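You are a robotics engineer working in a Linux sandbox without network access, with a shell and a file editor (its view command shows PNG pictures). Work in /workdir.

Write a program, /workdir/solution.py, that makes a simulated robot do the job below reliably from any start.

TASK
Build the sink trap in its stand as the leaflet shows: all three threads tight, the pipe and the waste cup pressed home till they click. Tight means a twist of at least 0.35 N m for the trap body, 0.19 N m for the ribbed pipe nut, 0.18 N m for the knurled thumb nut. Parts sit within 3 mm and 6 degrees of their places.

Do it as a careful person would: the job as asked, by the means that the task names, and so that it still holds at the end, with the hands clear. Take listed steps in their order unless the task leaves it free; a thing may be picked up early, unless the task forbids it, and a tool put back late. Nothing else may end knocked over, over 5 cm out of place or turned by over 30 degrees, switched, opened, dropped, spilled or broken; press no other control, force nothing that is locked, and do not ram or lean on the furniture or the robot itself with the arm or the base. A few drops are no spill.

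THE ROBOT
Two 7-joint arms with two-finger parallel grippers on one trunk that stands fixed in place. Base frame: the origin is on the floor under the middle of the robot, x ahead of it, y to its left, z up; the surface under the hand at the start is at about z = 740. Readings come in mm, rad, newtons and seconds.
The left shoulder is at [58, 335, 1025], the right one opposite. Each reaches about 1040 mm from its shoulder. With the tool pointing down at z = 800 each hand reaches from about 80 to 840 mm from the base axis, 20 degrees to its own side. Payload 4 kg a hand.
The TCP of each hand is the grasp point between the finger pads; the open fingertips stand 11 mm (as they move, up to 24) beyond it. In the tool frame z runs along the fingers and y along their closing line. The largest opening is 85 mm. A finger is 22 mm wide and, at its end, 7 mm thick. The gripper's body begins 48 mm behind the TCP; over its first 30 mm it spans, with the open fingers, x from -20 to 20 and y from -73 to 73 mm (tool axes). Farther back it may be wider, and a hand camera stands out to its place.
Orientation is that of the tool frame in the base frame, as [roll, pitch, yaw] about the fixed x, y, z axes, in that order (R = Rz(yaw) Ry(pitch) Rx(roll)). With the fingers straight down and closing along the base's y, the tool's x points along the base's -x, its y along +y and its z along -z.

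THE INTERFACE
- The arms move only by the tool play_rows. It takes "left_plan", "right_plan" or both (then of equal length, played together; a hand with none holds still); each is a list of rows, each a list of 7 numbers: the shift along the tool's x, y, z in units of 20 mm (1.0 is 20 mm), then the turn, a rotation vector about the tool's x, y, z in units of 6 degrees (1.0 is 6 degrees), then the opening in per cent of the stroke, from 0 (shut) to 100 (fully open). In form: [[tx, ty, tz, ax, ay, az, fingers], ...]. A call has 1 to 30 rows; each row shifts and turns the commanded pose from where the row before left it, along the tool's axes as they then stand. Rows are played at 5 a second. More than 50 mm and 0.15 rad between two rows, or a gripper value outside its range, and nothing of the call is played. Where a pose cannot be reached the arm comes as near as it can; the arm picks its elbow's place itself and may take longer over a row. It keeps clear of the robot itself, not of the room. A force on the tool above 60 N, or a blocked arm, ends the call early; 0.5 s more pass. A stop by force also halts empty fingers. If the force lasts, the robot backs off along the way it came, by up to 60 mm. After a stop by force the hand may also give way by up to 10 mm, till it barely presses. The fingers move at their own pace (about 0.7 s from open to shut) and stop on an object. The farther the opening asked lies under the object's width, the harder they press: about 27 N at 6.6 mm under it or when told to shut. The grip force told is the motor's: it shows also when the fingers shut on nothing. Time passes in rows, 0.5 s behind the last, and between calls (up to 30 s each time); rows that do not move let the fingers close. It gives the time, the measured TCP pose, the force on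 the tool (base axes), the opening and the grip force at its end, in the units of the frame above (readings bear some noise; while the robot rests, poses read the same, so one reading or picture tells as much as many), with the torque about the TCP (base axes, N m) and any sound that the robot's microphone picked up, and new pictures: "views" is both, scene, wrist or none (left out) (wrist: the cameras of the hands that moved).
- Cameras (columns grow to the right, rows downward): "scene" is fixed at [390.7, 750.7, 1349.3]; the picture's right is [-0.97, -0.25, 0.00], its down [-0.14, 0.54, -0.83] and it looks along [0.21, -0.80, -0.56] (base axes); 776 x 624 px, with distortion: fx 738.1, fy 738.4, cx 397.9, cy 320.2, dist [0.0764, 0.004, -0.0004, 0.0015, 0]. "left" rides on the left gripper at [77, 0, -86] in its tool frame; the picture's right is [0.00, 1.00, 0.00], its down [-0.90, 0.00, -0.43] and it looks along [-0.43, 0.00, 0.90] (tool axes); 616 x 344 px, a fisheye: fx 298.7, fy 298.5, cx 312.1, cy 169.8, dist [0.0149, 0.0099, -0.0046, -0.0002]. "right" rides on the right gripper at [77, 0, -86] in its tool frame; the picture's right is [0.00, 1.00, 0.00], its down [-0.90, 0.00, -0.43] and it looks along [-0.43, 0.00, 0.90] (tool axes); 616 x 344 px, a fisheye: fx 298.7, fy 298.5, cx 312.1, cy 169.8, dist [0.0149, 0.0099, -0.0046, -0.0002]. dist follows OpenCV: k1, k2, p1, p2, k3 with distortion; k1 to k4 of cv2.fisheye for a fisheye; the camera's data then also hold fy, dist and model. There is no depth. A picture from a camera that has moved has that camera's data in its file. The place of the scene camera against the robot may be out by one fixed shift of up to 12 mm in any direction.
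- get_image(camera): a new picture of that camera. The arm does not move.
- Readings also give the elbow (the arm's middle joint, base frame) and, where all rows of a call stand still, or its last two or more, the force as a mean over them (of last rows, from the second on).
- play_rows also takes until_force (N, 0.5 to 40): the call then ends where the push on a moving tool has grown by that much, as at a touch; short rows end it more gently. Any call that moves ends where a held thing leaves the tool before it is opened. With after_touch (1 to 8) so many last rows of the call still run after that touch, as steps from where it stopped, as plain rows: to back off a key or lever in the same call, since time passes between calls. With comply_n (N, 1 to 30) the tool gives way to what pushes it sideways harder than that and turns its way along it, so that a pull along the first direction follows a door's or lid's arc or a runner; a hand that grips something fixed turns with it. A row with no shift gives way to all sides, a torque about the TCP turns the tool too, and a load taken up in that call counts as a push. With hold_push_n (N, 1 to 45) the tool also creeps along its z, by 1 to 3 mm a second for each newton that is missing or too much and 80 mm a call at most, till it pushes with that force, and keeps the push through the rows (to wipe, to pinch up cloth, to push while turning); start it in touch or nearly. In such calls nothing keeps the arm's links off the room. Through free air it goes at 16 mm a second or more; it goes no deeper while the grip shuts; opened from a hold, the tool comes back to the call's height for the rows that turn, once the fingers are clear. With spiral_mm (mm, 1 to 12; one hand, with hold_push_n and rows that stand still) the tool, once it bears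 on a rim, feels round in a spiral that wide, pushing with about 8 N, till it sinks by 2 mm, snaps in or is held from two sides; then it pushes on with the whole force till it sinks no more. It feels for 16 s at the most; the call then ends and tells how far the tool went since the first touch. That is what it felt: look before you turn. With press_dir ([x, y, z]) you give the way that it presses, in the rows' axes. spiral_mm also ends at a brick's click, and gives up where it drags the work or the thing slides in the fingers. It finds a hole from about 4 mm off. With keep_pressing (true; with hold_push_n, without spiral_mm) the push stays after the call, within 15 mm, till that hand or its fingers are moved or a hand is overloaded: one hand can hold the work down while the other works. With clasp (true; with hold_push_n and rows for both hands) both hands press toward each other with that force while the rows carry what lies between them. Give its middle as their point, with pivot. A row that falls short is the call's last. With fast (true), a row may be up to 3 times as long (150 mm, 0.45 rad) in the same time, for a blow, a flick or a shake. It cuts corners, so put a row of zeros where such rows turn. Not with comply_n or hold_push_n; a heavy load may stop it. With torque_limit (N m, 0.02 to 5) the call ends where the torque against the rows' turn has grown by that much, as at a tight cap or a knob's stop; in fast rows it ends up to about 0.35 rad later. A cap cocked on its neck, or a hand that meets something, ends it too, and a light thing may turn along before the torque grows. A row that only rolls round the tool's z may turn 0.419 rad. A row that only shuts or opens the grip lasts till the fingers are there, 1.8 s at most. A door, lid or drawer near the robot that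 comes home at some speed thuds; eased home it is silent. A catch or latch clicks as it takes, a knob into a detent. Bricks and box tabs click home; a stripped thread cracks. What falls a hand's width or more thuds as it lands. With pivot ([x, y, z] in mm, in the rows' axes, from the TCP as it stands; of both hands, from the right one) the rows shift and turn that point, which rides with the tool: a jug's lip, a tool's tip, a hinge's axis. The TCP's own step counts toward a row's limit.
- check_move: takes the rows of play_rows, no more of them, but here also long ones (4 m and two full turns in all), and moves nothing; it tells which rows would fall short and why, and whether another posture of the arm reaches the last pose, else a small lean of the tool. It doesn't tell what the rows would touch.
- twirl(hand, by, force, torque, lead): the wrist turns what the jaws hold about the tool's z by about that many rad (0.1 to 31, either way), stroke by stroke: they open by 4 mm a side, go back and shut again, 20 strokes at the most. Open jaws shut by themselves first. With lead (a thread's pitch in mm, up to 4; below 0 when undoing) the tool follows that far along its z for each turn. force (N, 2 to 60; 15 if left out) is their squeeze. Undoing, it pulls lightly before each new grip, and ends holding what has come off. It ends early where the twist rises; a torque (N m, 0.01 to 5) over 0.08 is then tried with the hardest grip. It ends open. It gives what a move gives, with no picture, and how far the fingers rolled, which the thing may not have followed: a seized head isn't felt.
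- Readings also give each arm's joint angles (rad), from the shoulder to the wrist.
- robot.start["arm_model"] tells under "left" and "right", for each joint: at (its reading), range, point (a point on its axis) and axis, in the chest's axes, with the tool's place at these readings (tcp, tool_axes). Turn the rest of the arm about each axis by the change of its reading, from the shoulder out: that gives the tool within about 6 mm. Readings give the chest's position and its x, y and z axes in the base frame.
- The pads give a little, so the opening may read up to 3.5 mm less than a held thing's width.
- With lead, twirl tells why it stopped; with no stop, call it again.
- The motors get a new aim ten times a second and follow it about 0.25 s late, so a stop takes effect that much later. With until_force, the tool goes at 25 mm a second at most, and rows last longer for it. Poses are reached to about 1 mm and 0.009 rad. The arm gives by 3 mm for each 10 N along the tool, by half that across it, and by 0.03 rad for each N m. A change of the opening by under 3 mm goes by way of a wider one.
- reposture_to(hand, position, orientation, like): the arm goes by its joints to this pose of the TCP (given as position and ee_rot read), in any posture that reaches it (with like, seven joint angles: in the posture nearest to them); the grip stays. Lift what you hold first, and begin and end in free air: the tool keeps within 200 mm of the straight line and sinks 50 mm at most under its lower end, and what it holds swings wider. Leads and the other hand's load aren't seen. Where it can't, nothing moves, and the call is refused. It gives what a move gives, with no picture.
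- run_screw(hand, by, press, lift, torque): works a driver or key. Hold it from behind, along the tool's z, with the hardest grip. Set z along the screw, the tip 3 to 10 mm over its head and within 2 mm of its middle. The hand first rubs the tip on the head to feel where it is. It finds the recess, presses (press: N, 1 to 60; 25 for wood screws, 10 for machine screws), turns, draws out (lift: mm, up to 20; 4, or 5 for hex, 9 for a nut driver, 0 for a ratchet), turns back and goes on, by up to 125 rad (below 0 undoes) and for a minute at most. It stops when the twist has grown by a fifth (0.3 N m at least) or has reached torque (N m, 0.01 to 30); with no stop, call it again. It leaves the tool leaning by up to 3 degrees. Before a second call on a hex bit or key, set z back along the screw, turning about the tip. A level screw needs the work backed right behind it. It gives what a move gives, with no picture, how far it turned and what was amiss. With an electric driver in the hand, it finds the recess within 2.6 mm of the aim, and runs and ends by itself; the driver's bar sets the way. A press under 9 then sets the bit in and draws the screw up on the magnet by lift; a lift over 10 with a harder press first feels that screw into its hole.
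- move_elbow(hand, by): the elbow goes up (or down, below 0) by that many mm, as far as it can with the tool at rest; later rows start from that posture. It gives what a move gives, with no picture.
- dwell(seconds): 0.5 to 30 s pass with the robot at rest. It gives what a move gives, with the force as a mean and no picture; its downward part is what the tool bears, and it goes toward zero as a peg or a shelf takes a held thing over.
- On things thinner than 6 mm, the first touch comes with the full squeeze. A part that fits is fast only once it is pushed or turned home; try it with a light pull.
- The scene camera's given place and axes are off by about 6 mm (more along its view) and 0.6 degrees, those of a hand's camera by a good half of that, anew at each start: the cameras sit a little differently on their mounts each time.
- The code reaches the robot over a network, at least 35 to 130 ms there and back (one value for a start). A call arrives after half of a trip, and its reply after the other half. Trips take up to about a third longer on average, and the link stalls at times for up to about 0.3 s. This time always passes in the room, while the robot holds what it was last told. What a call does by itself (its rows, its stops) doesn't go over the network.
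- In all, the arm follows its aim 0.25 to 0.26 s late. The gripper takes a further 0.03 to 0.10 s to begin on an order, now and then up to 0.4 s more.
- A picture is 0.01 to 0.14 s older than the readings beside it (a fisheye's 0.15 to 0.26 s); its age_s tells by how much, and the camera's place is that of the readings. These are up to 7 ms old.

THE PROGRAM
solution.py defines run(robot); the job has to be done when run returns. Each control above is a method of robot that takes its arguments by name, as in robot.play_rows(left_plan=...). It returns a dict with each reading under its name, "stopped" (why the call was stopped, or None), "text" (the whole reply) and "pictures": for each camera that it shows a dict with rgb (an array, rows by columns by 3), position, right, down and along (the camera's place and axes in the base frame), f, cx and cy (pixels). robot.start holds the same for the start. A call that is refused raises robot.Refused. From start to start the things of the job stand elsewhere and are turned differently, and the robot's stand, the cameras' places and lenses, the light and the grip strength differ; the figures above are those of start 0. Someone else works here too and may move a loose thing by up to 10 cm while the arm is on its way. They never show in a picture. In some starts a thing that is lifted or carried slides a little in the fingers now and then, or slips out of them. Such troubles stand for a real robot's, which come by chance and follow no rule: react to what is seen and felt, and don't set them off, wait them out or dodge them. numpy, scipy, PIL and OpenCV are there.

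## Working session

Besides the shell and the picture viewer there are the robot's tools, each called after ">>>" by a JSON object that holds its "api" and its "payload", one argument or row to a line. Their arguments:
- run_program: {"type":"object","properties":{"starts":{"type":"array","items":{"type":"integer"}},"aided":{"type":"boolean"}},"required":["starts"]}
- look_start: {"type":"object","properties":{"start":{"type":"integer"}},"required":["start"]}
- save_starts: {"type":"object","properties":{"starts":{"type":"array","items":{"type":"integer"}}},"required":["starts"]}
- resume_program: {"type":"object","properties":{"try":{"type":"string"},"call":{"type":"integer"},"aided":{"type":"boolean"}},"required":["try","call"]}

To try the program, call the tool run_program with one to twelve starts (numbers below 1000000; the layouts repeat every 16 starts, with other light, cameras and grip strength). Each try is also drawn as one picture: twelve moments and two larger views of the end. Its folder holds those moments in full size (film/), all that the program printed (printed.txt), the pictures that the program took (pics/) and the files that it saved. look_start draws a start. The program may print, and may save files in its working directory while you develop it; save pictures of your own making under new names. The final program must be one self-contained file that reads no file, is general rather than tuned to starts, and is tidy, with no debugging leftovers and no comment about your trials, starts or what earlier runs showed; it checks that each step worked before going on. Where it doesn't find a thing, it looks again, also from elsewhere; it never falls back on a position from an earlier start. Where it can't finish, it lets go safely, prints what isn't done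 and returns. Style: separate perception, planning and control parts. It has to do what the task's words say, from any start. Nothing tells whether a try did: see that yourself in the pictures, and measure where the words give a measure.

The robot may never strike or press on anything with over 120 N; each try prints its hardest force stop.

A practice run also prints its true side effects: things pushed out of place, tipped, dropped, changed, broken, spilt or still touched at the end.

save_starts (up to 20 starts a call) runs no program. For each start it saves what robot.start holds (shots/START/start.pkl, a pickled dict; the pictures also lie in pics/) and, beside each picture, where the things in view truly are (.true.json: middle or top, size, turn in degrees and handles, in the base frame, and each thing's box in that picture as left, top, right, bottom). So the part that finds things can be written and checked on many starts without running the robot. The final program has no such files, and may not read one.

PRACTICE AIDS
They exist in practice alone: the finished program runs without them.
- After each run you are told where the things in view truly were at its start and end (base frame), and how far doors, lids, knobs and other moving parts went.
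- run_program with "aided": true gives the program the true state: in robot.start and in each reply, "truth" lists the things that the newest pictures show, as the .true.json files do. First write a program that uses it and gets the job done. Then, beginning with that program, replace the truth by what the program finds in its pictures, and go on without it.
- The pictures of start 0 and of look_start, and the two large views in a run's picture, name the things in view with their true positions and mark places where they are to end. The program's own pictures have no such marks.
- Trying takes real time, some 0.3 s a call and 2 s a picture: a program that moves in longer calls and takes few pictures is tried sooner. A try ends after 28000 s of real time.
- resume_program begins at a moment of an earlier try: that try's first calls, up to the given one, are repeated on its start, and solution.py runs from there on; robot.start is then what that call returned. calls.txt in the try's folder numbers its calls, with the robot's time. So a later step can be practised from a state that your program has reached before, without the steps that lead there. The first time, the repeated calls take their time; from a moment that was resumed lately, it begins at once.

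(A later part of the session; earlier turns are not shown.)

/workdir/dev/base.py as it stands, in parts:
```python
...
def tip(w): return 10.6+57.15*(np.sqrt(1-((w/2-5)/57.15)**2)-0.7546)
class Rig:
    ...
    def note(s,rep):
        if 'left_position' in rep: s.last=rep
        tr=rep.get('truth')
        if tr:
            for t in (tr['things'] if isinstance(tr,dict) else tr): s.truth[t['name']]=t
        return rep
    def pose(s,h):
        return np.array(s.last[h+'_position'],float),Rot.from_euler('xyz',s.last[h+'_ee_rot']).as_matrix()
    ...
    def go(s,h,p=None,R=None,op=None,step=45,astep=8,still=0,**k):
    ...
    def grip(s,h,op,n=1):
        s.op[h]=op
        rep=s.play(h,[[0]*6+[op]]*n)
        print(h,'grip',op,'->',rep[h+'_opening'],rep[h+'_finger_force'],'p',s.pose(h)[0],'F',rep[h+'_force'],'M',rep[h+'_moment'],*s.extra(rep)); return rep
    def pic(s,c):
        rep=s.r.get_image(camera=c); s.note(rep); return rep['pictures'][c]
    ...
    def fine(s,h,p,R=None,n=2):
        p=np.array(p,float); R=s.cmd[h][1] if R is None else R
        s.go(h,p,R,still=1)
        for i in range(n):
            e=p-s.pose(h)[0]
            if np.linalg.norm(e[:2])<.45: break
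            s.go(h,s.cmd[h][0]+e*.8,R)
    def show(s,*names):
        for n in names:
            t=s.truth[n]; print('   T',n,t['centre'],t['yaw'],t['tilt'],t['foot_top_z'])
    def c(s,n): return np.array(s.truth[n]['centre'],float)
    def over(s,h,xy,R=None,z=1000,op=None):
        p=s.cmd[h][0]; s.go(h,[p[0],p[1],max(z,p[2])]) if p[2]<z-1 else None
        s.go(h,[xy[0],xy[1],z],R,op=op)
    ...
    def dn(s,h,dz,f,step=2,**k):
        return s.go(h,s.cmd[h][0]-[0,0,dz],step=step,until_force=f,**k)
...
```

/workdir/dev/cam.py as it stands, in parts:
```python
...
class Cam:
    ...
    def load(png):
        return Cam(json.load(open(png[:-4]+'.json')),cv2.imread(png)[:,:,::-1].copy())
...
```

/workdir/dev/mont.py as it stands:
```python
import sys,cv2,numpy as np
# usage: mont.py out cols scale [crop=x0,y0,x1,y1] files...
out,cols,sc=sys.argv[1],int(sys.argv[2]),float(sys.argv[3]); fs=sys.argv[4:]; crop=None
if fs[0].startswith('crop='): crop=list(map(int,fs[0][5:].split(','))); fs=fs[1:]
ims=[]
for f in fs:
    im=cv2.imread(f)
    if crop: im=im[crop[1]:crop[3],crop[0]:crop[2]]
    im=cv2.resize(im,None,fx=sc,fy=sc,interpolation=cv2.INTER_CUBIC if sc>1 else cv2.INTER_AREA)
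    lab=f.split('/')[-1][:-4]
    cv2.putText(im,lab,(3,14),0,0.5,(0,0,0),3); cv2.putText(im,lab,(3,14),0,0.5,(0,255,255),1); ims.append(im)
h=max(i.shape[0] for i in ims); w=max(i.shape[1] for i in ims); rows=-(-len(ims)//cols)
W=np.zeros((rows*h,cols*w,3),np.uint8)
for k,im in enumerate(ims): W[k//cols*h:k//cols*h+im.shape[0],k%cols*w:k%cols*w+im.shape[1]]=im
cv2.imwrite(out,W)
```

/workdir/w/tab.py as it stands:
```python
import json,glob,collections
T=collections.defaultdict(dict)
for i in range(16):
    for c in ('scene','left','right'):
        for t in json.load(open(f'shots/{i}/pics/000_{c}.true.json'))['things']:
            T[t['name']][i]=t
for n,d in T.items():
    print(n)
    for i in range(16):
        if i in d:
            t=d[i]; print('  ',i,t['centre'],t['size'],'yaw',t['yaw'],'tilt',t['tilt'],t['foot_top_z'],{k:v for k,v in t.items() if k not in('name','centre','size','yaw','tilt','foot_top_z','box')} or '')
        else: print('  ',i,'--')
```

```bash
cd /workdir; ls runs/016_start11/pics | tail; tail -20 runs/016_start11/printed.txt | cut -c1-300; python3 w/tab.py | head -200 | grep -A14 -E "^ *11\b|start 11" | head -30; python3 dev/mont.py w/m.png 2 1.0 $(ls runs/016_start11/pics/*.png | tail -4)
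```

```text
205_right.json
205_right.png
218_left.json
218_left.png
242_right.json
242_right.png
243_scene.json
243_scene.png
r at [526.1  17.3 967.4] err [-0.2 -0.9  2.9] rot [-0.03 -0.11  0.09] F [-0.6, -0.7, 5.1] M [0.0, 0.04, -0.01] op 21.6 0.3 t 273.2
   T inlet pipe [526.0, 19.0, 904.0] -176.0 0 [865.0, 944.0]
r at [526.2  17.4 967.3] err [-0.1 -0.8  4.3] rot [-0.03 -0.11  0.09] F [-1.5, -0.8, 7.4] M [-0.03, 0.05, -0.01] op 21.6 0.2 t 274.3
   T inlet pipe [526.0, 19.0, 904.0] -176.0 0 [865.0, 944.0]
r at [526.3  17.6 967.3] err [0.1 0.2 1.5] rot [0. 0. 0.] F [-0.7, -1.0, 7.8] M [-0.02, 0.06, -0.01] op 21.6 0.6 t 275.5
   T inlet pipe [527.0, 19.0, 904.0] -176.0 0 [865.0, 944.0]
r at [526.6  17.6 967.5] err [0.4 0.2 3.2] rot [ 0.13 -0.11  0.  ] F [-0.9, -1.5, 11.0] M [-0.03, 0.08, 0.04] op 21.6 0.7 t 276.6
   T inlet pipe [527.0, 19.0, 904.0] -176.0 1 [865.0, 944.0]
r at [526.7  17.7 967.4] err [0.5 0.3 4.6] rot [ 0.   -0.11  0.  ] F [-1.9, -1.9, 12.3] M [-0.05, 0.07, 0.05] op 21.6 0.4 t 277.8
   T inlet pipe [527.0, 19.0, 904.0] -176.0 1 [865.0, 944.0]
r at [526.4  17.2 967.3] err [-0.3 -0.5  1.4] rot [ 0.24 -0.06  0.  ] F [-0.9, -2.6, 14.9] M [-0.03, 0.08, 0.0] op 21.6 0.2 t 278.9
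   T inlet pipe [527.0, 19.0, 904.0] -176.0 0 [865.0, 944.0]
r at [526.7  17.6 967.3] err [ 0.  -0.1  2.9] rot [ 0.13 -0.06  0.  ] F [-1.7, -2.6, 17.2] M [-0.11, 0.13, 0.05] op 22.2 2.1 t 280.1
   T inlet pipe [527.0, 19.0, 904.0] -176.0 1 [865.0, 944.0]
r at [526.9  17.5 967.2] err [ 0.2 -0.2  4.3] rot [ 0.24 -0.06  0.  ] F [-3.0, -2.8, 19.8] M [-0.11, 0.14, 0.02] op 22.2 1.6 t 281.2
   T inlet pipe [527.0, 19.0, 904.0] -176.0 1 [865.0, 944.0]
r at [526.6  17.7 967.2] err [-0.3  0.2  1.5] rot [ 0.   -0.11  0.  ] F [-1.0, -2.8, 21.3] M [-0.15, 0.15, 0.05] op 22.2 2.1 t 282.4
   T inlet pipe [527.0, 19.0, 904.0] -176.0 1 [865.0, 944.0]
r at [526.7  17.5 967.1] err [-0.2  0.   2.9] rot [ 0.06 -0.23 -0.41] F [-2.2, -2.2, 23.8] M [-0.14, 0.11, 0.1] op 22.2 2.2 t 283.5
   T inlet pipe [527.0, 19.0, 904.0] -176.0 1 [865.0, 943.0]
   11 [526.0, 17.0, 769.0] [150.0, 130.0, 44.0] yaw -110.0 tilt 0 [747.0, 791.0] 
   12 [623.0, -88.0, 769.0] [150.0, 130.0, 44.0] yaw 171.0 tilt 0 [747.0, 791.0] 
   13 [527.0, 66.0, 769.0] [150.0, 130.0, 44.0] yaw 1.0 tilt 0 [747.0, 791.0] 
   14 [637.0, -10.0, 769.0] [150.0, 130.0, 44.0] yaw -70.0 tilt 0 [747.0, 791.0] 
   15 [605.0, -40.0, 769.0] [150.0, 130.0, 44.0] yaw -90.0 tilt 0 [747.0, 791.0] 
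trap bowl
   0 [773.0, 216.0, 778.0] [59.0, 59.0, 62.0] yaw 50.0 tilt 0 [747.0, 809.0] 
   1 [649.0, 457.0, 778.0] [59.0, 59.0, 62.0] yaw -68.0 tilt 0 [747.0, 809.0] 
   2 [484.0, 186.0, 775.0] [59.0, 59.0, 62.0] yaw 117.0 tilt 12 [737.0, 814.0] 
   3 [512.0, 8.0, 778.0] [59.0, 59.0, 62.0] yaw -11.0 tilt 0 [747.0, 809.0] 
   4 [720.0, -40.0, 778.0] [59.0, 59.0, 62.0] yaw 6.0 tilt 0 [747.0, 809.0] 
   5 [776.0, -82.0, 778.0] [59.0, 59.0, 62.0] yaw 4.0 tilt 0 [747.0, 809.0] 
   6 [527.0, 98.0, 778.0] [59.0, 59.0, 62.0] yaw -43.0 tilt 0 [747.0, 809.0] 
   7 [771.0, 318.0, 778.0] [59.0, 59.0, 62.0] yaw 145.0 tilt 0 [747.0, 809.0] 
   8 [768.0, -50.0, 778.0] [59.0, 59.0, 62.0] yaw -131.0 tilt 0 [747.0, 809.0] 
--
   11 [570.0, 227.0, 778.0] [59.0, 59.0, 62.0] yaw -16.0 tilt 0 [747.0, 809.0] 
   12 [410.0, 17.0, 771.0] [59.0, 59.0, 62.0] yaw -147.0 tilt 0 [740.0, 802.0] 
   13 [355.0, 122.0, 771.0] [59.0, 59.0, 62.0] yaw 161.0 tilt 0 [740.0, 802.0] 
   14 [492.0, 228.0, 778.0] [59.0, 59.0, 62.0] yaw -117.0 tilt 0 [747.0, 809.0] 
   15 [436.0, -116.0, 776.0] [59.0, 59.0, 62.0] yaw -113.0 tilt 13 [737.0, 815.0] 
bowl seal
   0 [705.0, 120.0, 756.0] [58.0, 58.0, 4.0] yaw -90.0 tilt 0 [754.0, 758.0] 
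   1 [705.0, 220.0, 756.0] [58.0, 58.0, 4.0] yaw -90.0 tilt 0 [754.0, 758.0] 
   2 [705.0, 170.0, 756.0] [58.0, 58.0, 4.0] yaw -90.0 tilt 0 [754.0, 758.0] 
   3 [705.0, 70.0, 756.0] [58.0, 58.0, 4.0] yaw -90.0 tilt 0 [754.0, 758.0] 
   4 [657.0, 128.0, 756.0] [58.0, 58.0, 4.0] yaw -91.0 tilt 0 [754.0, 758.0] 
   5 [705.0, 120.0, 756.0] [58.0, 58.0, 4.0] yaw -90.0 tilt 0 [754.0, 758.0] 
   6 [705.0, 120.0, 756.0] [58.0, 58.0, 4.0] yaw -90.0 tilt 0 [754.0, 758.0] 
   7 [705.0, 120.0, 756.0] [58.0, 58.0, 4.0] yaw -90.0 tilt 0 [754.0, 758.0] 
```

View /workdir/w/m.png

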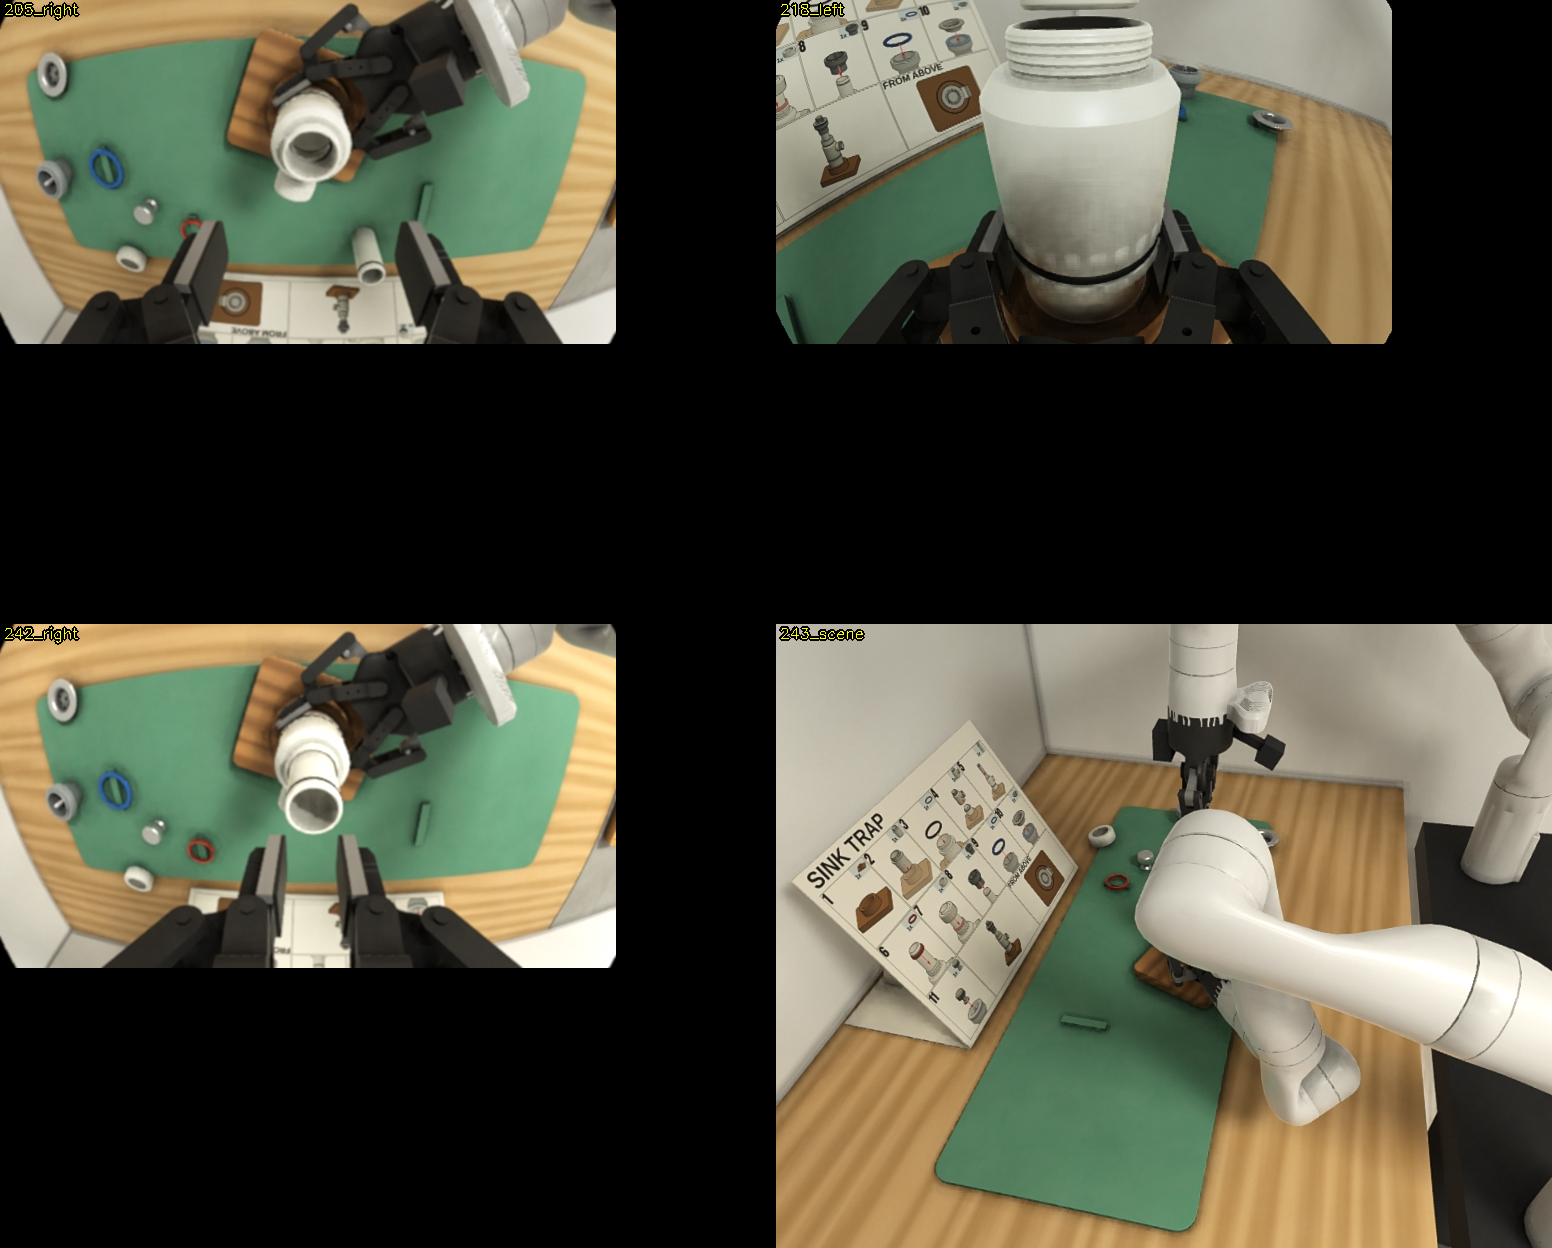

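View /workdir/start0/pics/000_scene.png

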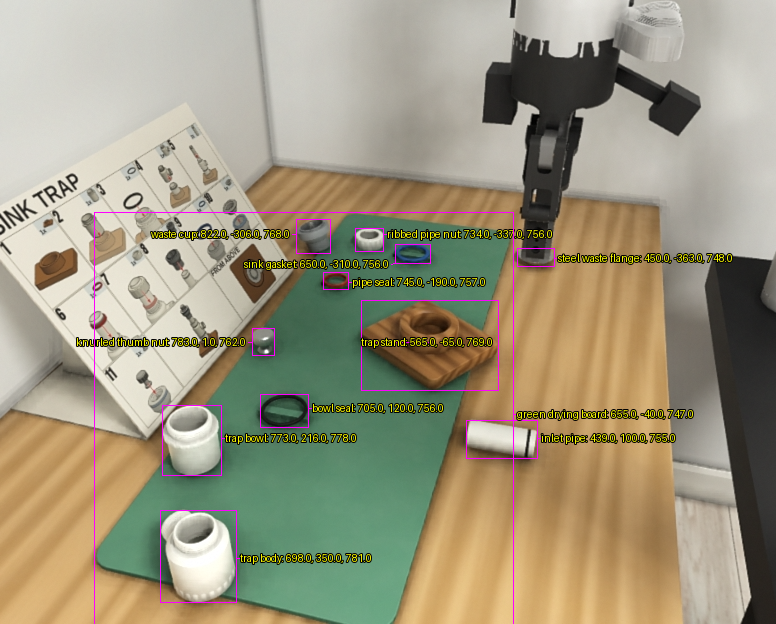

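```bash
cd /workdir; ls runs/003_start5/pics/*.png runs/004_start5/pics/*.png | tr '\n' ' '; cat dev/mont.py; python3 - <<'E'
import json
d=json.load(open('shots/11/pics/000_scene.true.json'))
for t in (d['things'] if isinstance(d,dict) else d): print(t)
E
python3 dev/mont.py w/m.png 3 2.0 crop=180,40,440,260 runs/003_start5/pics/{021,026,031,036,041,046,056,067,071}_*.png
```

```text
runs/003_start5/pics/000_left.png runs/003_start5/pics/000_right.png runs/003_start5/pics/000_scene.png runs/003_start5/pics/003_right.png runs/003_start5/pics/006_right.png runs/003_start5/pics/008_right.png runs/003_start5/pics/010_right.png runs/003_start5/pics/013_right.png runs/003_start5/pics/015_right.png runs/003_start5/pics/021_right.png runs/003_start5/pics/026_right.png runs/003_start5/pics/031_right.png runs/003_start5/pics/036_right.png runs/003_start5/pics/041_right.png runs/003_start5/pics/046_right.png runs/003_start5/pics/051_right.png runs/003_start5/pics/056_right.png runs/003_start5/pics/062_left.png runs/003_start5/pics/067_left.png runs/003_start5/pics/071_left.png runs/004_start5/pics/000_left.png runs/004_start5/pics/000_right.png runs/004_start5/pics/000_scene.png runs/004_start5/pics/031_right.png runs/004_start5/pics/036_right.png runs/004_start5/pics/041_right.png runs/004_start5/pics/045_right.png runs/004_start5/pics/050_right.png runs/004_start5/pics/055_left.png import sys,cv2,numpy as np
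# usage: mont.py out cols scale [crop=x0,y0,x1,y1] files...
out,cols,sc=sys.argv[1],int(sys.argv[2]),float(sys.argv[3]); fs=sys.argv[4:]; crop=None
if fs[0].startswith('crop='): crop=list(map(int,fs[0][5:].split(','))); fs=fs[1:]
ims=[]
for f in fs:
    im=cv2.imread(f)
    if crop: im=im[crop[1]:crop[3],crop[0]:crop[2]]
    im=cv2.resize(im,None,fx=sc,fy=sc,interpolation=cv2.INTER_CUBIC if sc>1 else cv2.INTER_AREA)
    lab=f.split('/')[-1][:-4]
    cv2.putText(im,lab,(3,14),0,0.5,(0,0,0),3); cv2.putText(im,lab,(3,14),0,0.5,(0,255,255),1); ims.append(im)
h=max(i.shape[0] for i in ims); w=max(i.shape[1] for i in ims); rows=-(-len(ims)//cols)
W=np.zeros((rows*h,cols*w,3),np.uint8)
for k,im in enumerate(ims): W[k//cols*h:k//cols*h+im.shape[0],k%cols*w:k%cols*w+im.shape[1]]=im
cv2.imwrite(out,W)
{'name': 'trap stand', 'centre': [526.0, 17.0, 769.0], 'size': [150.0, 130.0, 44.0], 'yaw': -110.0, 'tilt': 0, 'foot_top_z': [747.0, 791.0], 'box': [359, 290, 477, 384]}
{'name': 'trap bowl', 'centre': [570.0, 227.0, 778.0], 'size': [59.0, 59.0, 62.0], 'yaw': -16.0, 'tilt': 0, 'foot_top_z': [747.0, 809.0], 'box': [330, 401, 378, 460]}
{'name': 'bowl seal', 'centre': [655.0, 170.0, 756.0], 'size': [58.0, 58.0, 4.0], 'yaw': -90.0, 'tilt': 0, 'foot_top_z': [754.0, 758.0], 'box': [287, 381, 329, 414]}
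{'name': 'pipe seal', 'centre': [695.0, -140.0, 757.0], 'size': [39.0, 39.0, 6.0], 'yaw': -90.0, 'tilt': 0, 'foot_top_z': [754.0, 760.0], 'box': [330, 250, 352, 266]}
{'name': 'sink gasket', 'centre': [600.0, -260.0, 756.0], 'size': [58.0, 58.0, 4.0], 'yaw': -90.0, 'tilt': 0, 'foot_top_z': [754.0, 758.0]}
{'name': 'steel waste flange', 'centre': [461.0, -322.0, 754.0], 'size': [59.0, 59.0, 15.0], 'yaw': -160.0, 'tilt': 0, 'foot_top_z': [747.0, 762.0], 'box': [471, 205, 499, 225]}
{'name': 'trap body', 'centre': [623.0, 380.0, 781.0], 'size': [78.0, 57.0, 68.0], 'yaw': -116.0, 'tilt': 0, 'foot_top_z': [747.0, 815.0], 'box': [239, 495, 309, 575]}
{'name': 'inlet pipe', 'centre': [705.0, 92.0, 786.0], 'size': [32.0, 30.0, 78.0], 'yaw': -176.0, 'tilt': 0, 'foot_top_z': [747.0, 825.0], 'box': [276, 311, 304, 363]}
{'name': 'ribbed pipe nut', 'centre': [763.0, -271.0, 756.0], 'size': [49.0, 49.0, 19.0], 'yaw': -30.0, 'tilt': 17, 'foot_top_z': [737.0, 775.0], 'box': [313, 201, 340, 224]}
{'name': 'waste cup', 'centre': [606.0, -356.0, 771.0], 'size': [57.0, 57.0, 48.0], 'yaw': -157.0, 'tilt': 0, 'foot_top_z': [747.0, 795.0]}
{'name': 'knurled thumb nut', 'centre': [659.0, -203.0, 762.0], 'size': [28.0, 28.0, 31.0], 'yaw': 100.0, 'tilt': 0, 'foot_top_z': [747.0, 778.0], 'box': [362, 226, 378, 247]}
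{'name': 'green drying board', 'centre': [605.0, 10.0, 747.0], 'size': [820.0, 310.0, 14.0], 'yaw': -90.0, 'tilt': 0, 'foot_top_z': [740.0, 754.0], 'box': [158, 181, 493, 611]}
```

View /workdir/w/m.png

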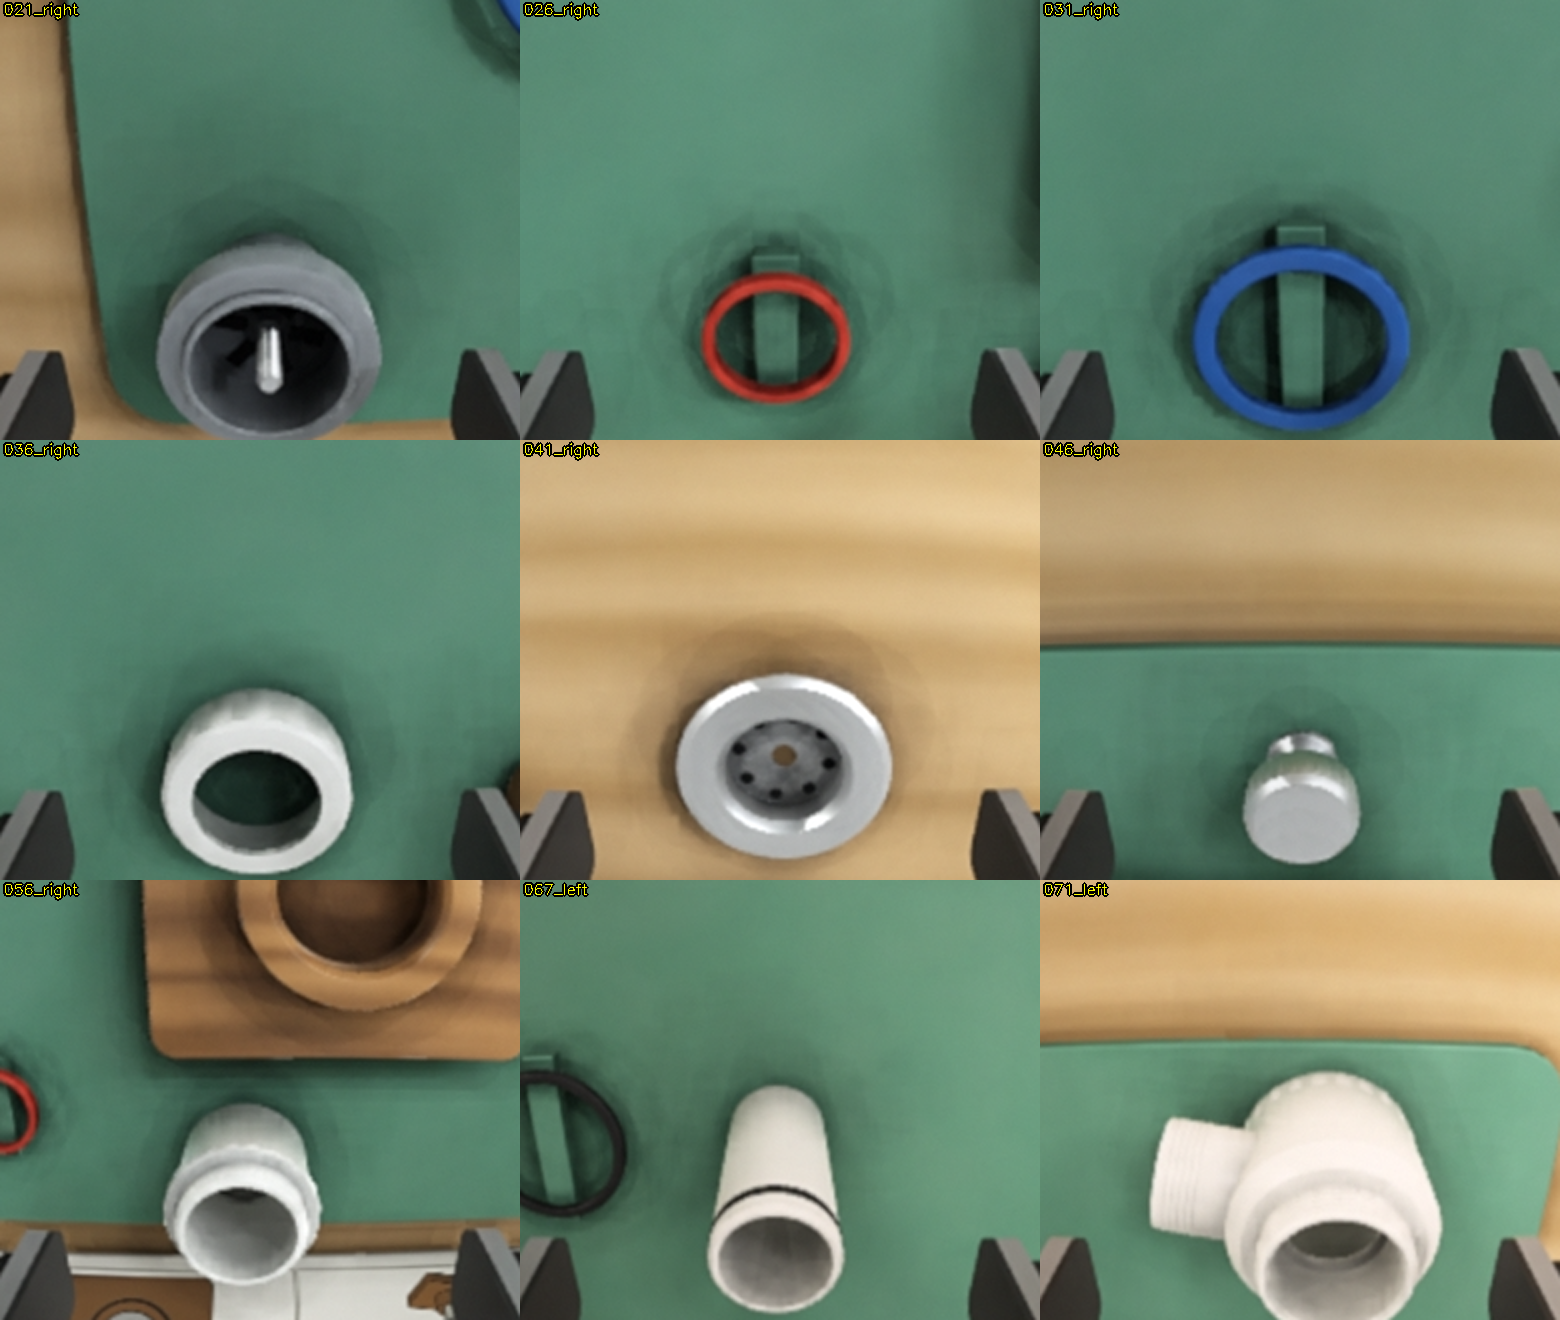

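```bash
cd /workdir; cat > dev/e15.py <<'E'
def run(robot):
    g=Rig(robot)
    g.op['left']=0
    h='right'; S=np.array([526.4,18.4]); n='pipe seal'
    g.over(h,[695,-140],z=1000); g.pic(h)
    b=g.c(n); g.go(h,[b[0],b[1],800],op=49/.85); g.fine(h,[b[0],b[1],748.7+tip(34)])
    g.grip(h,34/.85); g.show(n)
    g.go(h,g.cmd[h][0]+[0,0,5],still=1); g.show(n); g.pic(h)
    for i in range(3):
        g.note(robot.dwell(seconds=1)); g.show(n); print(g.last[h+'_opening'],g.last[h+'_finger_force'])
    g.grip(h,49/.85); g.show(n); b=g.c(n)
    g.fine(h,[b[0],b[1],748.7+tip(18)]); g.grip(h,0); g.go(h,[b[0],b[1],1000]); g.show(n); g.pic(h)
    g.go(h,[S[0],S[1],1000]); g.fine(h,[S[0],S[1],946+tip(18)]); g.show(n); g.pic(h); g.pic('left')
    g.grip(h,50/.85); g.show(n); g.note(robot.dwell(seconds=1)); g.show(n); g.pic(h); g.pic('left')
    g.go(h,[S[0],S[1],1020]); g.pic(h); g.show(n)
E
cat dev/base.py dev/e15.py > solution.py; cat dev/pr.sh
```

```text
d=$(ls -d /workdir/runs/* | tail -1); echo $d; cut -c1-${1:-330} $d/printed.txt
```

>>> {"api": "resume_program", "payload": {
  "try": "016_start11",
  "call": 199,
  "aided": true
}}

```text
start 11: the program ran to its end; ended at 311 s after 30 calls; force stops 0; side effects: trap bowl is still touched; picture: runs/017_start11/film.png
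truly, at the start (base frame, mm): trap stand middle [526.0, 17.0, 769.0], turned -110.0 degrees; trap bowl middle [570.0, 227.0, 778.0], turned -16.0 degrees; bowl seal middle [655.0, 170.0, 756.0], turned -90.0 degrees; pipe seal middle [695.0, -140.0, 757.0], turned -90.0 degrees; sink gasket middle [600.0, -260.0, 756.0], turned -90.0 degrees; steel waste flange middle [461.0, -322.0, 754.0], turned -160.0 degrees; trap body middle [623.0, 380.0, 781.0], turned -116.0 degrees; inlet pipe middle [705.0, 92.0, 786.0], turned -176.0 degrees; ribbed pipe nut middle [763.0, -271.0, 756.0], turned -30.0 degrees; waste cup middle [606.0, -356.0, 771.0], turned -157.0 degrees; knurled thumb nut middle [659.0, -203.0, 762.0], turned 100.0 degrees; green drying board middle [605.0, 10.0, 747.0], turned -90.0 degrees
truly, at the end (base frame, mm): trap stand middle [526.0, 18.0, 769.0], turned -110.0 degrees; trap bowl middle [526.0, 18.0, 798.0], turned 20.0 degrees; bowl seal middle [526.0, 19.0, 819.0], turned -93.0 degrees; pipe seal middle [526.0, 13.0, 939.0], turned -85.0 degrees; sink gasket middle [600.0, -260.0, 756.0], turned -90.0 degrees; steel waste flange middle [461.0, -322.0, 754.0], turned -160.0 degrees; trap body middle [536.0, 16.0, 856.0], turned -17.0 degrees; inlet pipe middle [527.0, 19.0, 905.0], turned -176.0 degrees; ribbed pipe nut middle [763.0, -271.0, 756.0], turned -30.0 degrees; waste cup middle [606.0, -356.0, 771.0], turned -157.0 degrees; knurled thumb nut middle [659.0, -203.0, 762.0], turned 100.0 degrees; green drying board middle [605.0, 10.0, 747.0], turned -90.0 degrees; sink trap leaflet middle [884.0, 26.0, 873.0], turned -92.0 degrees
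right grip 40.0 -> 34.5 0.8 p [ 695.6 -139.9  772.8] F [-0.6, 0.6, -0.1] M [0.03, -0.01, -0.01]
   T pipe seal [695.0, -140.0, 757.0] -90.0 0 [754.0, 760.0]
   T pipe seal [696.0, -140.0, 757.0] -90.0 0 [754.0, 760.0]
   T pipe seal [696.0, -140.0, 757.0] -90.0 0 [754.0, 760.0]
35.3 1.0
   T pipe seal [696.0, -140.0, 757.0] -90.0 0 [754.0, 760.0]
34.4 0.7
   T pipe seal [696.0, -140.0, 757.0] -90.0 0 [754.0, 760.0]
35.2 1.0
right grip 57.64705882352941 -> 48.8 0.1 p [ 696.3 -139.8  777.4] F [-0.3, -0.7, -0.3] M [-0.01, 0.01, 0.0]
   T pipe seal [696.0, -140.0, 757.0] -90.0 0 [754.0, 760.0]
right grip 0 -> 18.1 40.8 p [ 696.3 -139.8  773.7] F [0.4, -0.7, 0.7] M [-0.01, -0.02, 0.0]
   T pipe seal [696.0, -138.0, 983.0] -90.0 0 [980.0, 986.0]
   T pipe seal [526.0, 19.0, 954.0] -90.0 0 [951.0, 957.0]
right grip 58.82352941176471 -> 50.4 0.1 p [527.   19.2 970.2] F [1.5, 0.2, -0.7] M [-0.01, -0.02, -0.02]
   T pipe seal [526.0, 13.0, 940.0] -85.0 44 [922.0, 957.0]
   T pipe seal [526.0, 13.0, 939.0] -85.0 45 [922.0, 957.0]
   T pipe seal [526.0, 13.0, 939.0] -85.0 45 [921.0, 957.0]
```

```bash
cd /workdir; ls runs/017_start11/pics/*.png; python3 dev/mont.py w/m.png 3 1.6 crop=150,0,470,344 $(ls runs/017_start11/pics/*.png | tail -8); cat runs/017_start11/calls.txt | tail -32
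```

```text
runs/017_start11/pics/244_scene.png
runs/017_start11/pics/246_right.png
runs/017_start11/pics/253_right.png
runs/017_start11/pics/263_right.png
runs/017_start11/pics/268_right.png
runs/017_start11/pics/269_left.png
runs/017_start11/pics/272_right.png
runs/017_start11/pics/273_left.png
runs/017_start11/pics/275_right.png
198 284.9 s get_image
199 284.9 s get_image
200 286.7 s play_rows
201 286.8 s get_image
202 288.3 s play_rows
203 289.3 s play_rows
204 290.0 s play_rows
205 290.8 s play_rows
206 291.7 s play_rows
207 292.7 s play_rows
208 292.7 s get_image
209 294.2 s dwell
210 295.8 s dwell
211 297.3 s dwell
212 298.3 s play_rows
213 299.2 s play_rows
214 300.0 s play_rows
215 301.1 s play_rows
216 302.9 s play_rows
217 302.9 s get_image
218 304.7 s play_rows
219 305.6 s play_rows
220 306.4 s play_rows
221 307.1 s play_rows
222 307.2 s get_image
223 307.2 s get_image
224 308.4 s play_rows
225 309.9 s dwell
226 310.0 s get_image
227 310.0 s get_image
228 311.0 s play_rows
229 311.0 s get_image
```

View /workdir/w/m.png

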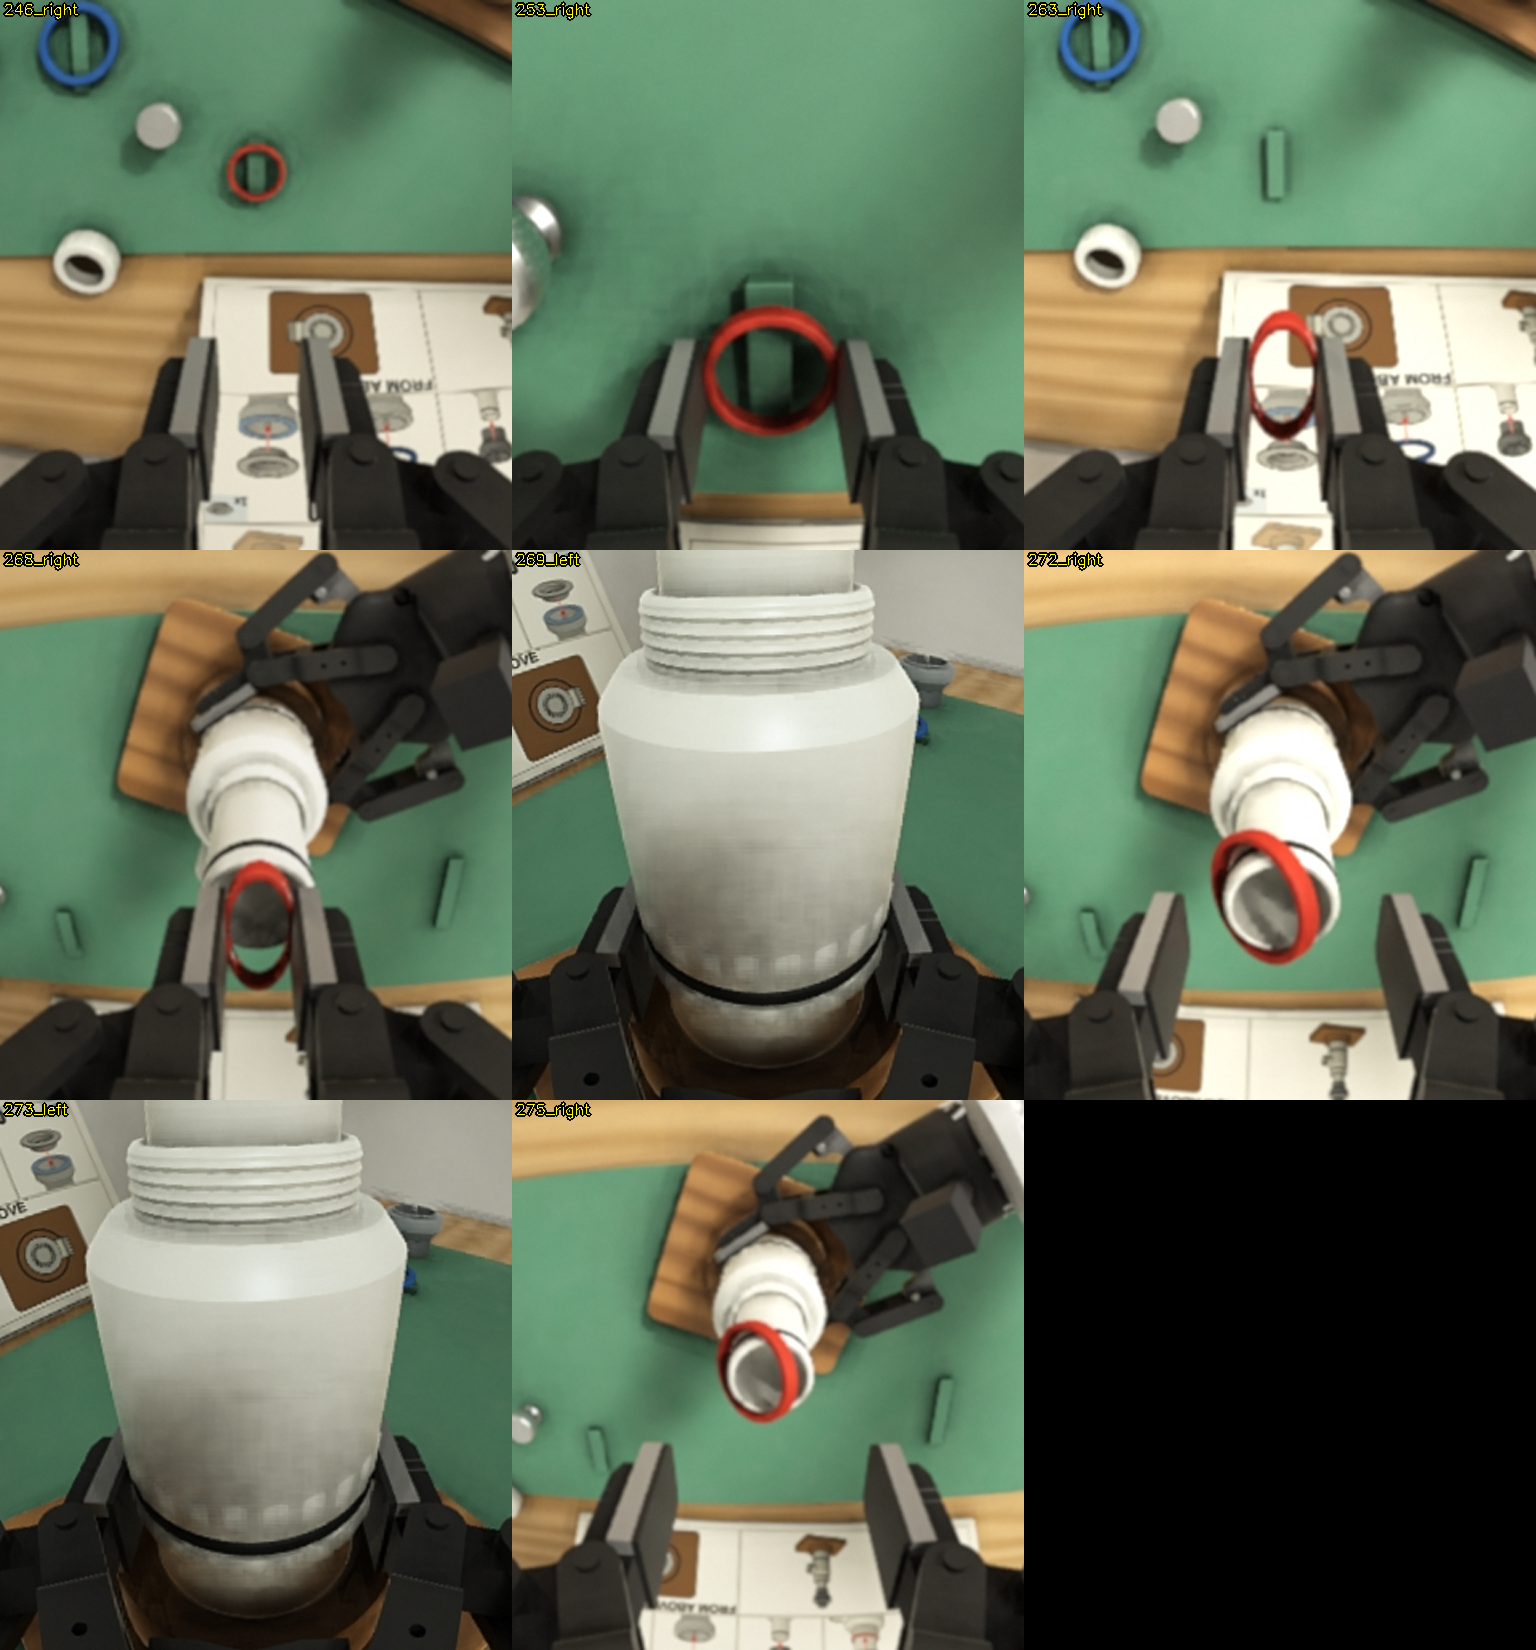

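```bash
cd /workdir; cat > dev/e16.py <<'E'
def run(robot):
    g=Rig(robot)
    g.op['left']=0
    h='right'; S=np.array([526.4,18.4]); n='pipe seal'
    b=np.array([695.3,-140]); g.go(h,[b[0],b[1],800],op=49/.85); g.fine(h,[b[0],b[1],753+tip(18)])
    g.grip(h,0); g.go(h,[b[0],b[1],1000]); g.show(n)
    g.go(h,[S[0],S[1],1000]); g.fine(h,[S[0],S[1],944.5+tip(18)]); g.show(n); print(g.pose(h)[0]); g.pic(h)
    g.grip(h,38/.85); g.show(n); g.pic(h); g.note(robot.dwell(seconds=1)); g.show(n)
    g.v=True
    for i in range(5):
        g.go(h,g.cmd[h][0]-[0,0,3]); g.show(n)
    g.pic(h)
    g.grip(h,50/.85); g.show(n); g.note(robot.dwell(seconds=1)); g.show(n)
    g.go(h,[S[0],S[1],1020]); g.pic(h); g.pic('left'); g.show(n)
E
cat dev/base.py dev/e16.py > solution.py
```

```text
(no output)
```

>>> {"api": "resume_program", "payload": {
  "try": "017_start11",
  "call": 201,
  "aided": true
}}

```text
start 11: the program ran to its end; ended at 309 s after 24 calls; force stops 0; side effects: trap bowl is still touched; picture: runs/018_start11/film.png
truly, at the start (base frame, mm): trap stand middle [526.0, 17.0, 769.0], turned -110.0 degrees; trap bowl middle [570.0, 227.0, 778.0], turned -16.0 degrees; bowl seal middle [655.0, 170.0, 756.0], turned -90.0 degrees; pipe seal middle [695.0, -140.0, 757.0], turned -90.0 degrees; sink gasket middle [600.0, -260.0, 756.0], turned -90.0 degrees; steel waste flange middle [461.0, -322.0, 754.0], turned -160.0 degrees; trap body middle [623.0, 380.0, 781.0], turned -116.0 degrees; inlet pipe middle [705.0, 92.0, 786.0], turned -176.0 degrees; ribbed pipe nut middle [763.0, -271.0, 756.0], turned -30.0 degrees; waste cup middle [606.0, -356.0, 771.0], turned -157.0 degrees; knurled thumb nut middle [659.0, -203.0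, 762.0], turned 100.0 degrees; green drying board middle [605.0, 10.0, 747.0], turned -90.0 degrees
truly, at the end (base frame, mm): trap stand middle [526.0, 18.0, 769.0], turned -110.0 degrees; trap bowl middle [526.0, 18.0, 798.0], turned 20.0 degrees; bowl seal middle [526.0, 19.0, 819.0], turned -93.0 degrees; pipe seal middle [527.0, 18.0, 940.0], turned -88.0 degrees; sink gasket middle [600.0, -260.0, 756.0], turned -90.0 degrees; steel waste flange middle [461.0, -322.0, 754.0], turned -160.0 degrees; trap body middle [536.0, 16.0, 856.0], turned -17.0 degrees; inlet pipe middle [526.0, 19.0, 905.0], turned -176.0 degrees; ribbed pipe nut middle [763.0, -271.0, 756.0], turned -30.0 degrees; waste cup middle [606.0, -356.0, 771.0], turned -157.0 degrees; knurled thumb nut middle [659.0, -203.0, 762.0], turned 100.0 degrees; green drying board middle [605.0, 10.0, 747.0], turned -90.0 degrees; sink trap leaflet middle [884.0, 26.0, 873.0], turned -92.0 degrees
right grip 0 -> 18.1 40.7 p [ 695.3 -139.8  778.1] F [-0.5, -0.4, 1.5] M [0.0, 0.0, 0.03]
   T pipe seal [692.0, -141.0, 981.0] -90.0 0 [978.0, 984.0]
   T pipe seal [527.0, 18.0, 948.0] -89.0 0 [945.0, 951.0]
[527.3  18.5 969.1]
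right grip 44.70588235294118 -> 37.6 0.0 p [527.1  18.5 968. ] F [0.4, -0.2, 0.1] M [0.01, -0.01, -0.02]
   T pipe seal [527.0, 18.0, 942.0] -88.0 14 [933.0, 950.0]
   T pipe seal [527.0, 18.0, 940.0] -88.0 17 [930.0, 949.0]
r at [527.2  18.6 965.9] err [ 0.08 -1.24  1.22] rot [-0.12 -0.11 -0.06] F [0.0, -0.3, 0.1] M [0.03, 0.04, 0.0] op 37.6 0.1 t 302.7
   T pipe seal [527.0, 18.0, 940.0] -88.0 17 [931.0, 949.0]
r at [526.1  18.4 962.3] err [-1.02 -1.44  0.62] rot [-0.11  0.   -0.06] F [1.5, 0.5, -0.6] M [0.0, 0.03, 0.01] op 37.6 0.7 t 303.4
   T pipe seal [527.0, 18.0, 940.0] -88.0 17 [931.0, 949.0]
r at [526.2  18.4 960. ] err [-0.92 -1.44  1.32] rot [-0.11  0.   -0.06] F [0.0, -0.3, -1.0] M [0.01, -0.04, 0.02] op 37.6 0.3 t 304.2
   T pipe seal [527.0, 18.0, 940.0] -88.0 17 [931.0, 949.0]
r at [526.3  18.5 958.2] err [-0.82 -1.34  2.52] rot [-0.18 -0.11 -0.06] F [0.8, -0.1, 2.5] M [-0.06, -0.01, -0.01] op 38.2 0.9 t 304.9
   T pipe seal [527.0, 18.0, 940.0] -88.0 17 [930.0, 949.0]
r at [526.7  18.9 954.9] err [-0.42 -0.94  2.22] rot [-0.18 -0.11 -0.06] F [-0.1, -0.6, 2.6] M [-0.06, 0.01, 0.0] op 38.5 3.5 t 305.7
   T pipe seal [527.0, 19.0, 940.0] -88.0 18 [930.0, 949.0]
right grip 58.82352941176471 -> 50.1 0.2 p [526.6  19.1 953.3] F [0.2, -0.8, 0.2] M [-0.01, 0.0, -0.01]
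   T pipe seal [527.0, 18.0, 940.0] -88.0 18 [930.0, 949.0]
   T pipe seal [527.0, 18.0, 940.0] -88.0 18 [930.0, 949.0]
r at [ 525.6   18.1 1021.6] err [-0.8 -0.3  1.6] rot [-0.23 -0.11  0.41] F [0.1, 0.5, 0.8] M [0.01, -0.01, 0.0] op 50.1 0.1 t 309.2
   T pipe seal [527.0, 18.0, 940.0] -88.0 18 [930.0, 949.0]
```

```bash
cd /workdir; ls runs/018_start11/pics/*.png; python3 dev/mont.py w/m.png 4 2.4 crop=230,120,390,300 $(ls runs/018_start11/pics/*right.png | tail -4); cat runs/018_start11/calls.txt | tail -26
```

```text
runs/018_start11/pics/247_right.png
runs/018_start11/pics/257_right.png
runs/018_start11/pics/260_right.png
runs/018_start11/pics/267_right.png
runs/018_start11/pics/271_right.png
runs/018_start11/pics/272_left.png
200 286.7 s play_rows
201 286.8 s get_image
202 288.5 s play_rows
203 289.4 s play_rows
204 290.2 s play_rows
205 291.7 s play_rows
206 294.0 s play_rows
207 295.9 s play_rows
208 297.6 s play_rows
209 298.4 s play_rows
210 299.1 s play_rows
211 299.2 s get_image
212 300.3 s play_rows
213 300.4 s get_image
214 301.9 s dwell
215 302.7 s play_rows
216 303.4 s play_rows
217 304.2 s play_rows
218 304.9 s play_rows
219 305.7 s play_rows
220 305.7 s get_image
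221 306.7 s play_rows
222 308.2 s dwell
223 309.2 s play_rows
224 309.2 s get_image
225 309.3 s get_image
```

View /workdir/w/m.png

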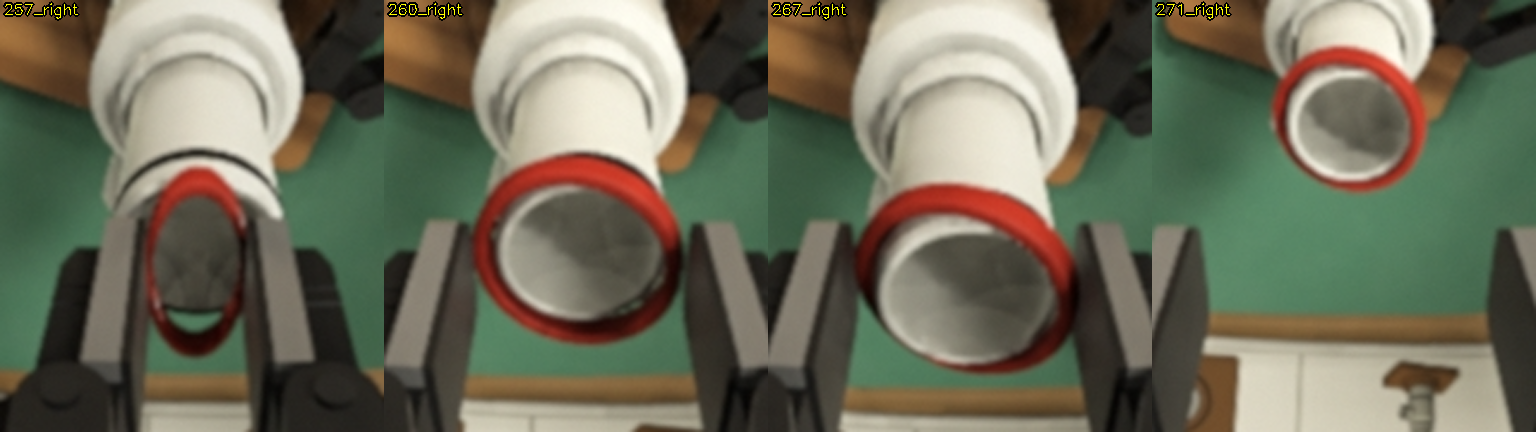

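```bash
cd /workdir; cat > dev/e17.py <<'E'
def run(robot):
    g=Rig(robot)
    g.op['left']=0
    h='right'; S=np.array([526.5,18.5]); n='pipe seal'
    g.go(h,[S[0],S[1],990],op=32.5/.85); g.fine(h,[S[0],S[1],952+tip(32)]); g.show(n)
    g.v=True
    for i in range(8):
        rep=g.go(h,g.cmd[h][0]-[0,0,3],still=1); g.show(n)
        if rep[h+'_force'][2]>10: break
    g.pic(h)
    for i in range(6):
        rep=g.dn(h,6,6); g.show(n)
        if rep['stopped']: break
    g.v=False
    g.pic(h); g.pic('left')
    g.go(h,[S[0],S[1],1020],op=45/.85); g.pic(h); g.pic('left'); g.show(n)
E
cat dev/base.py dev/e17.py > solution.py
```

```text
(no output)
```

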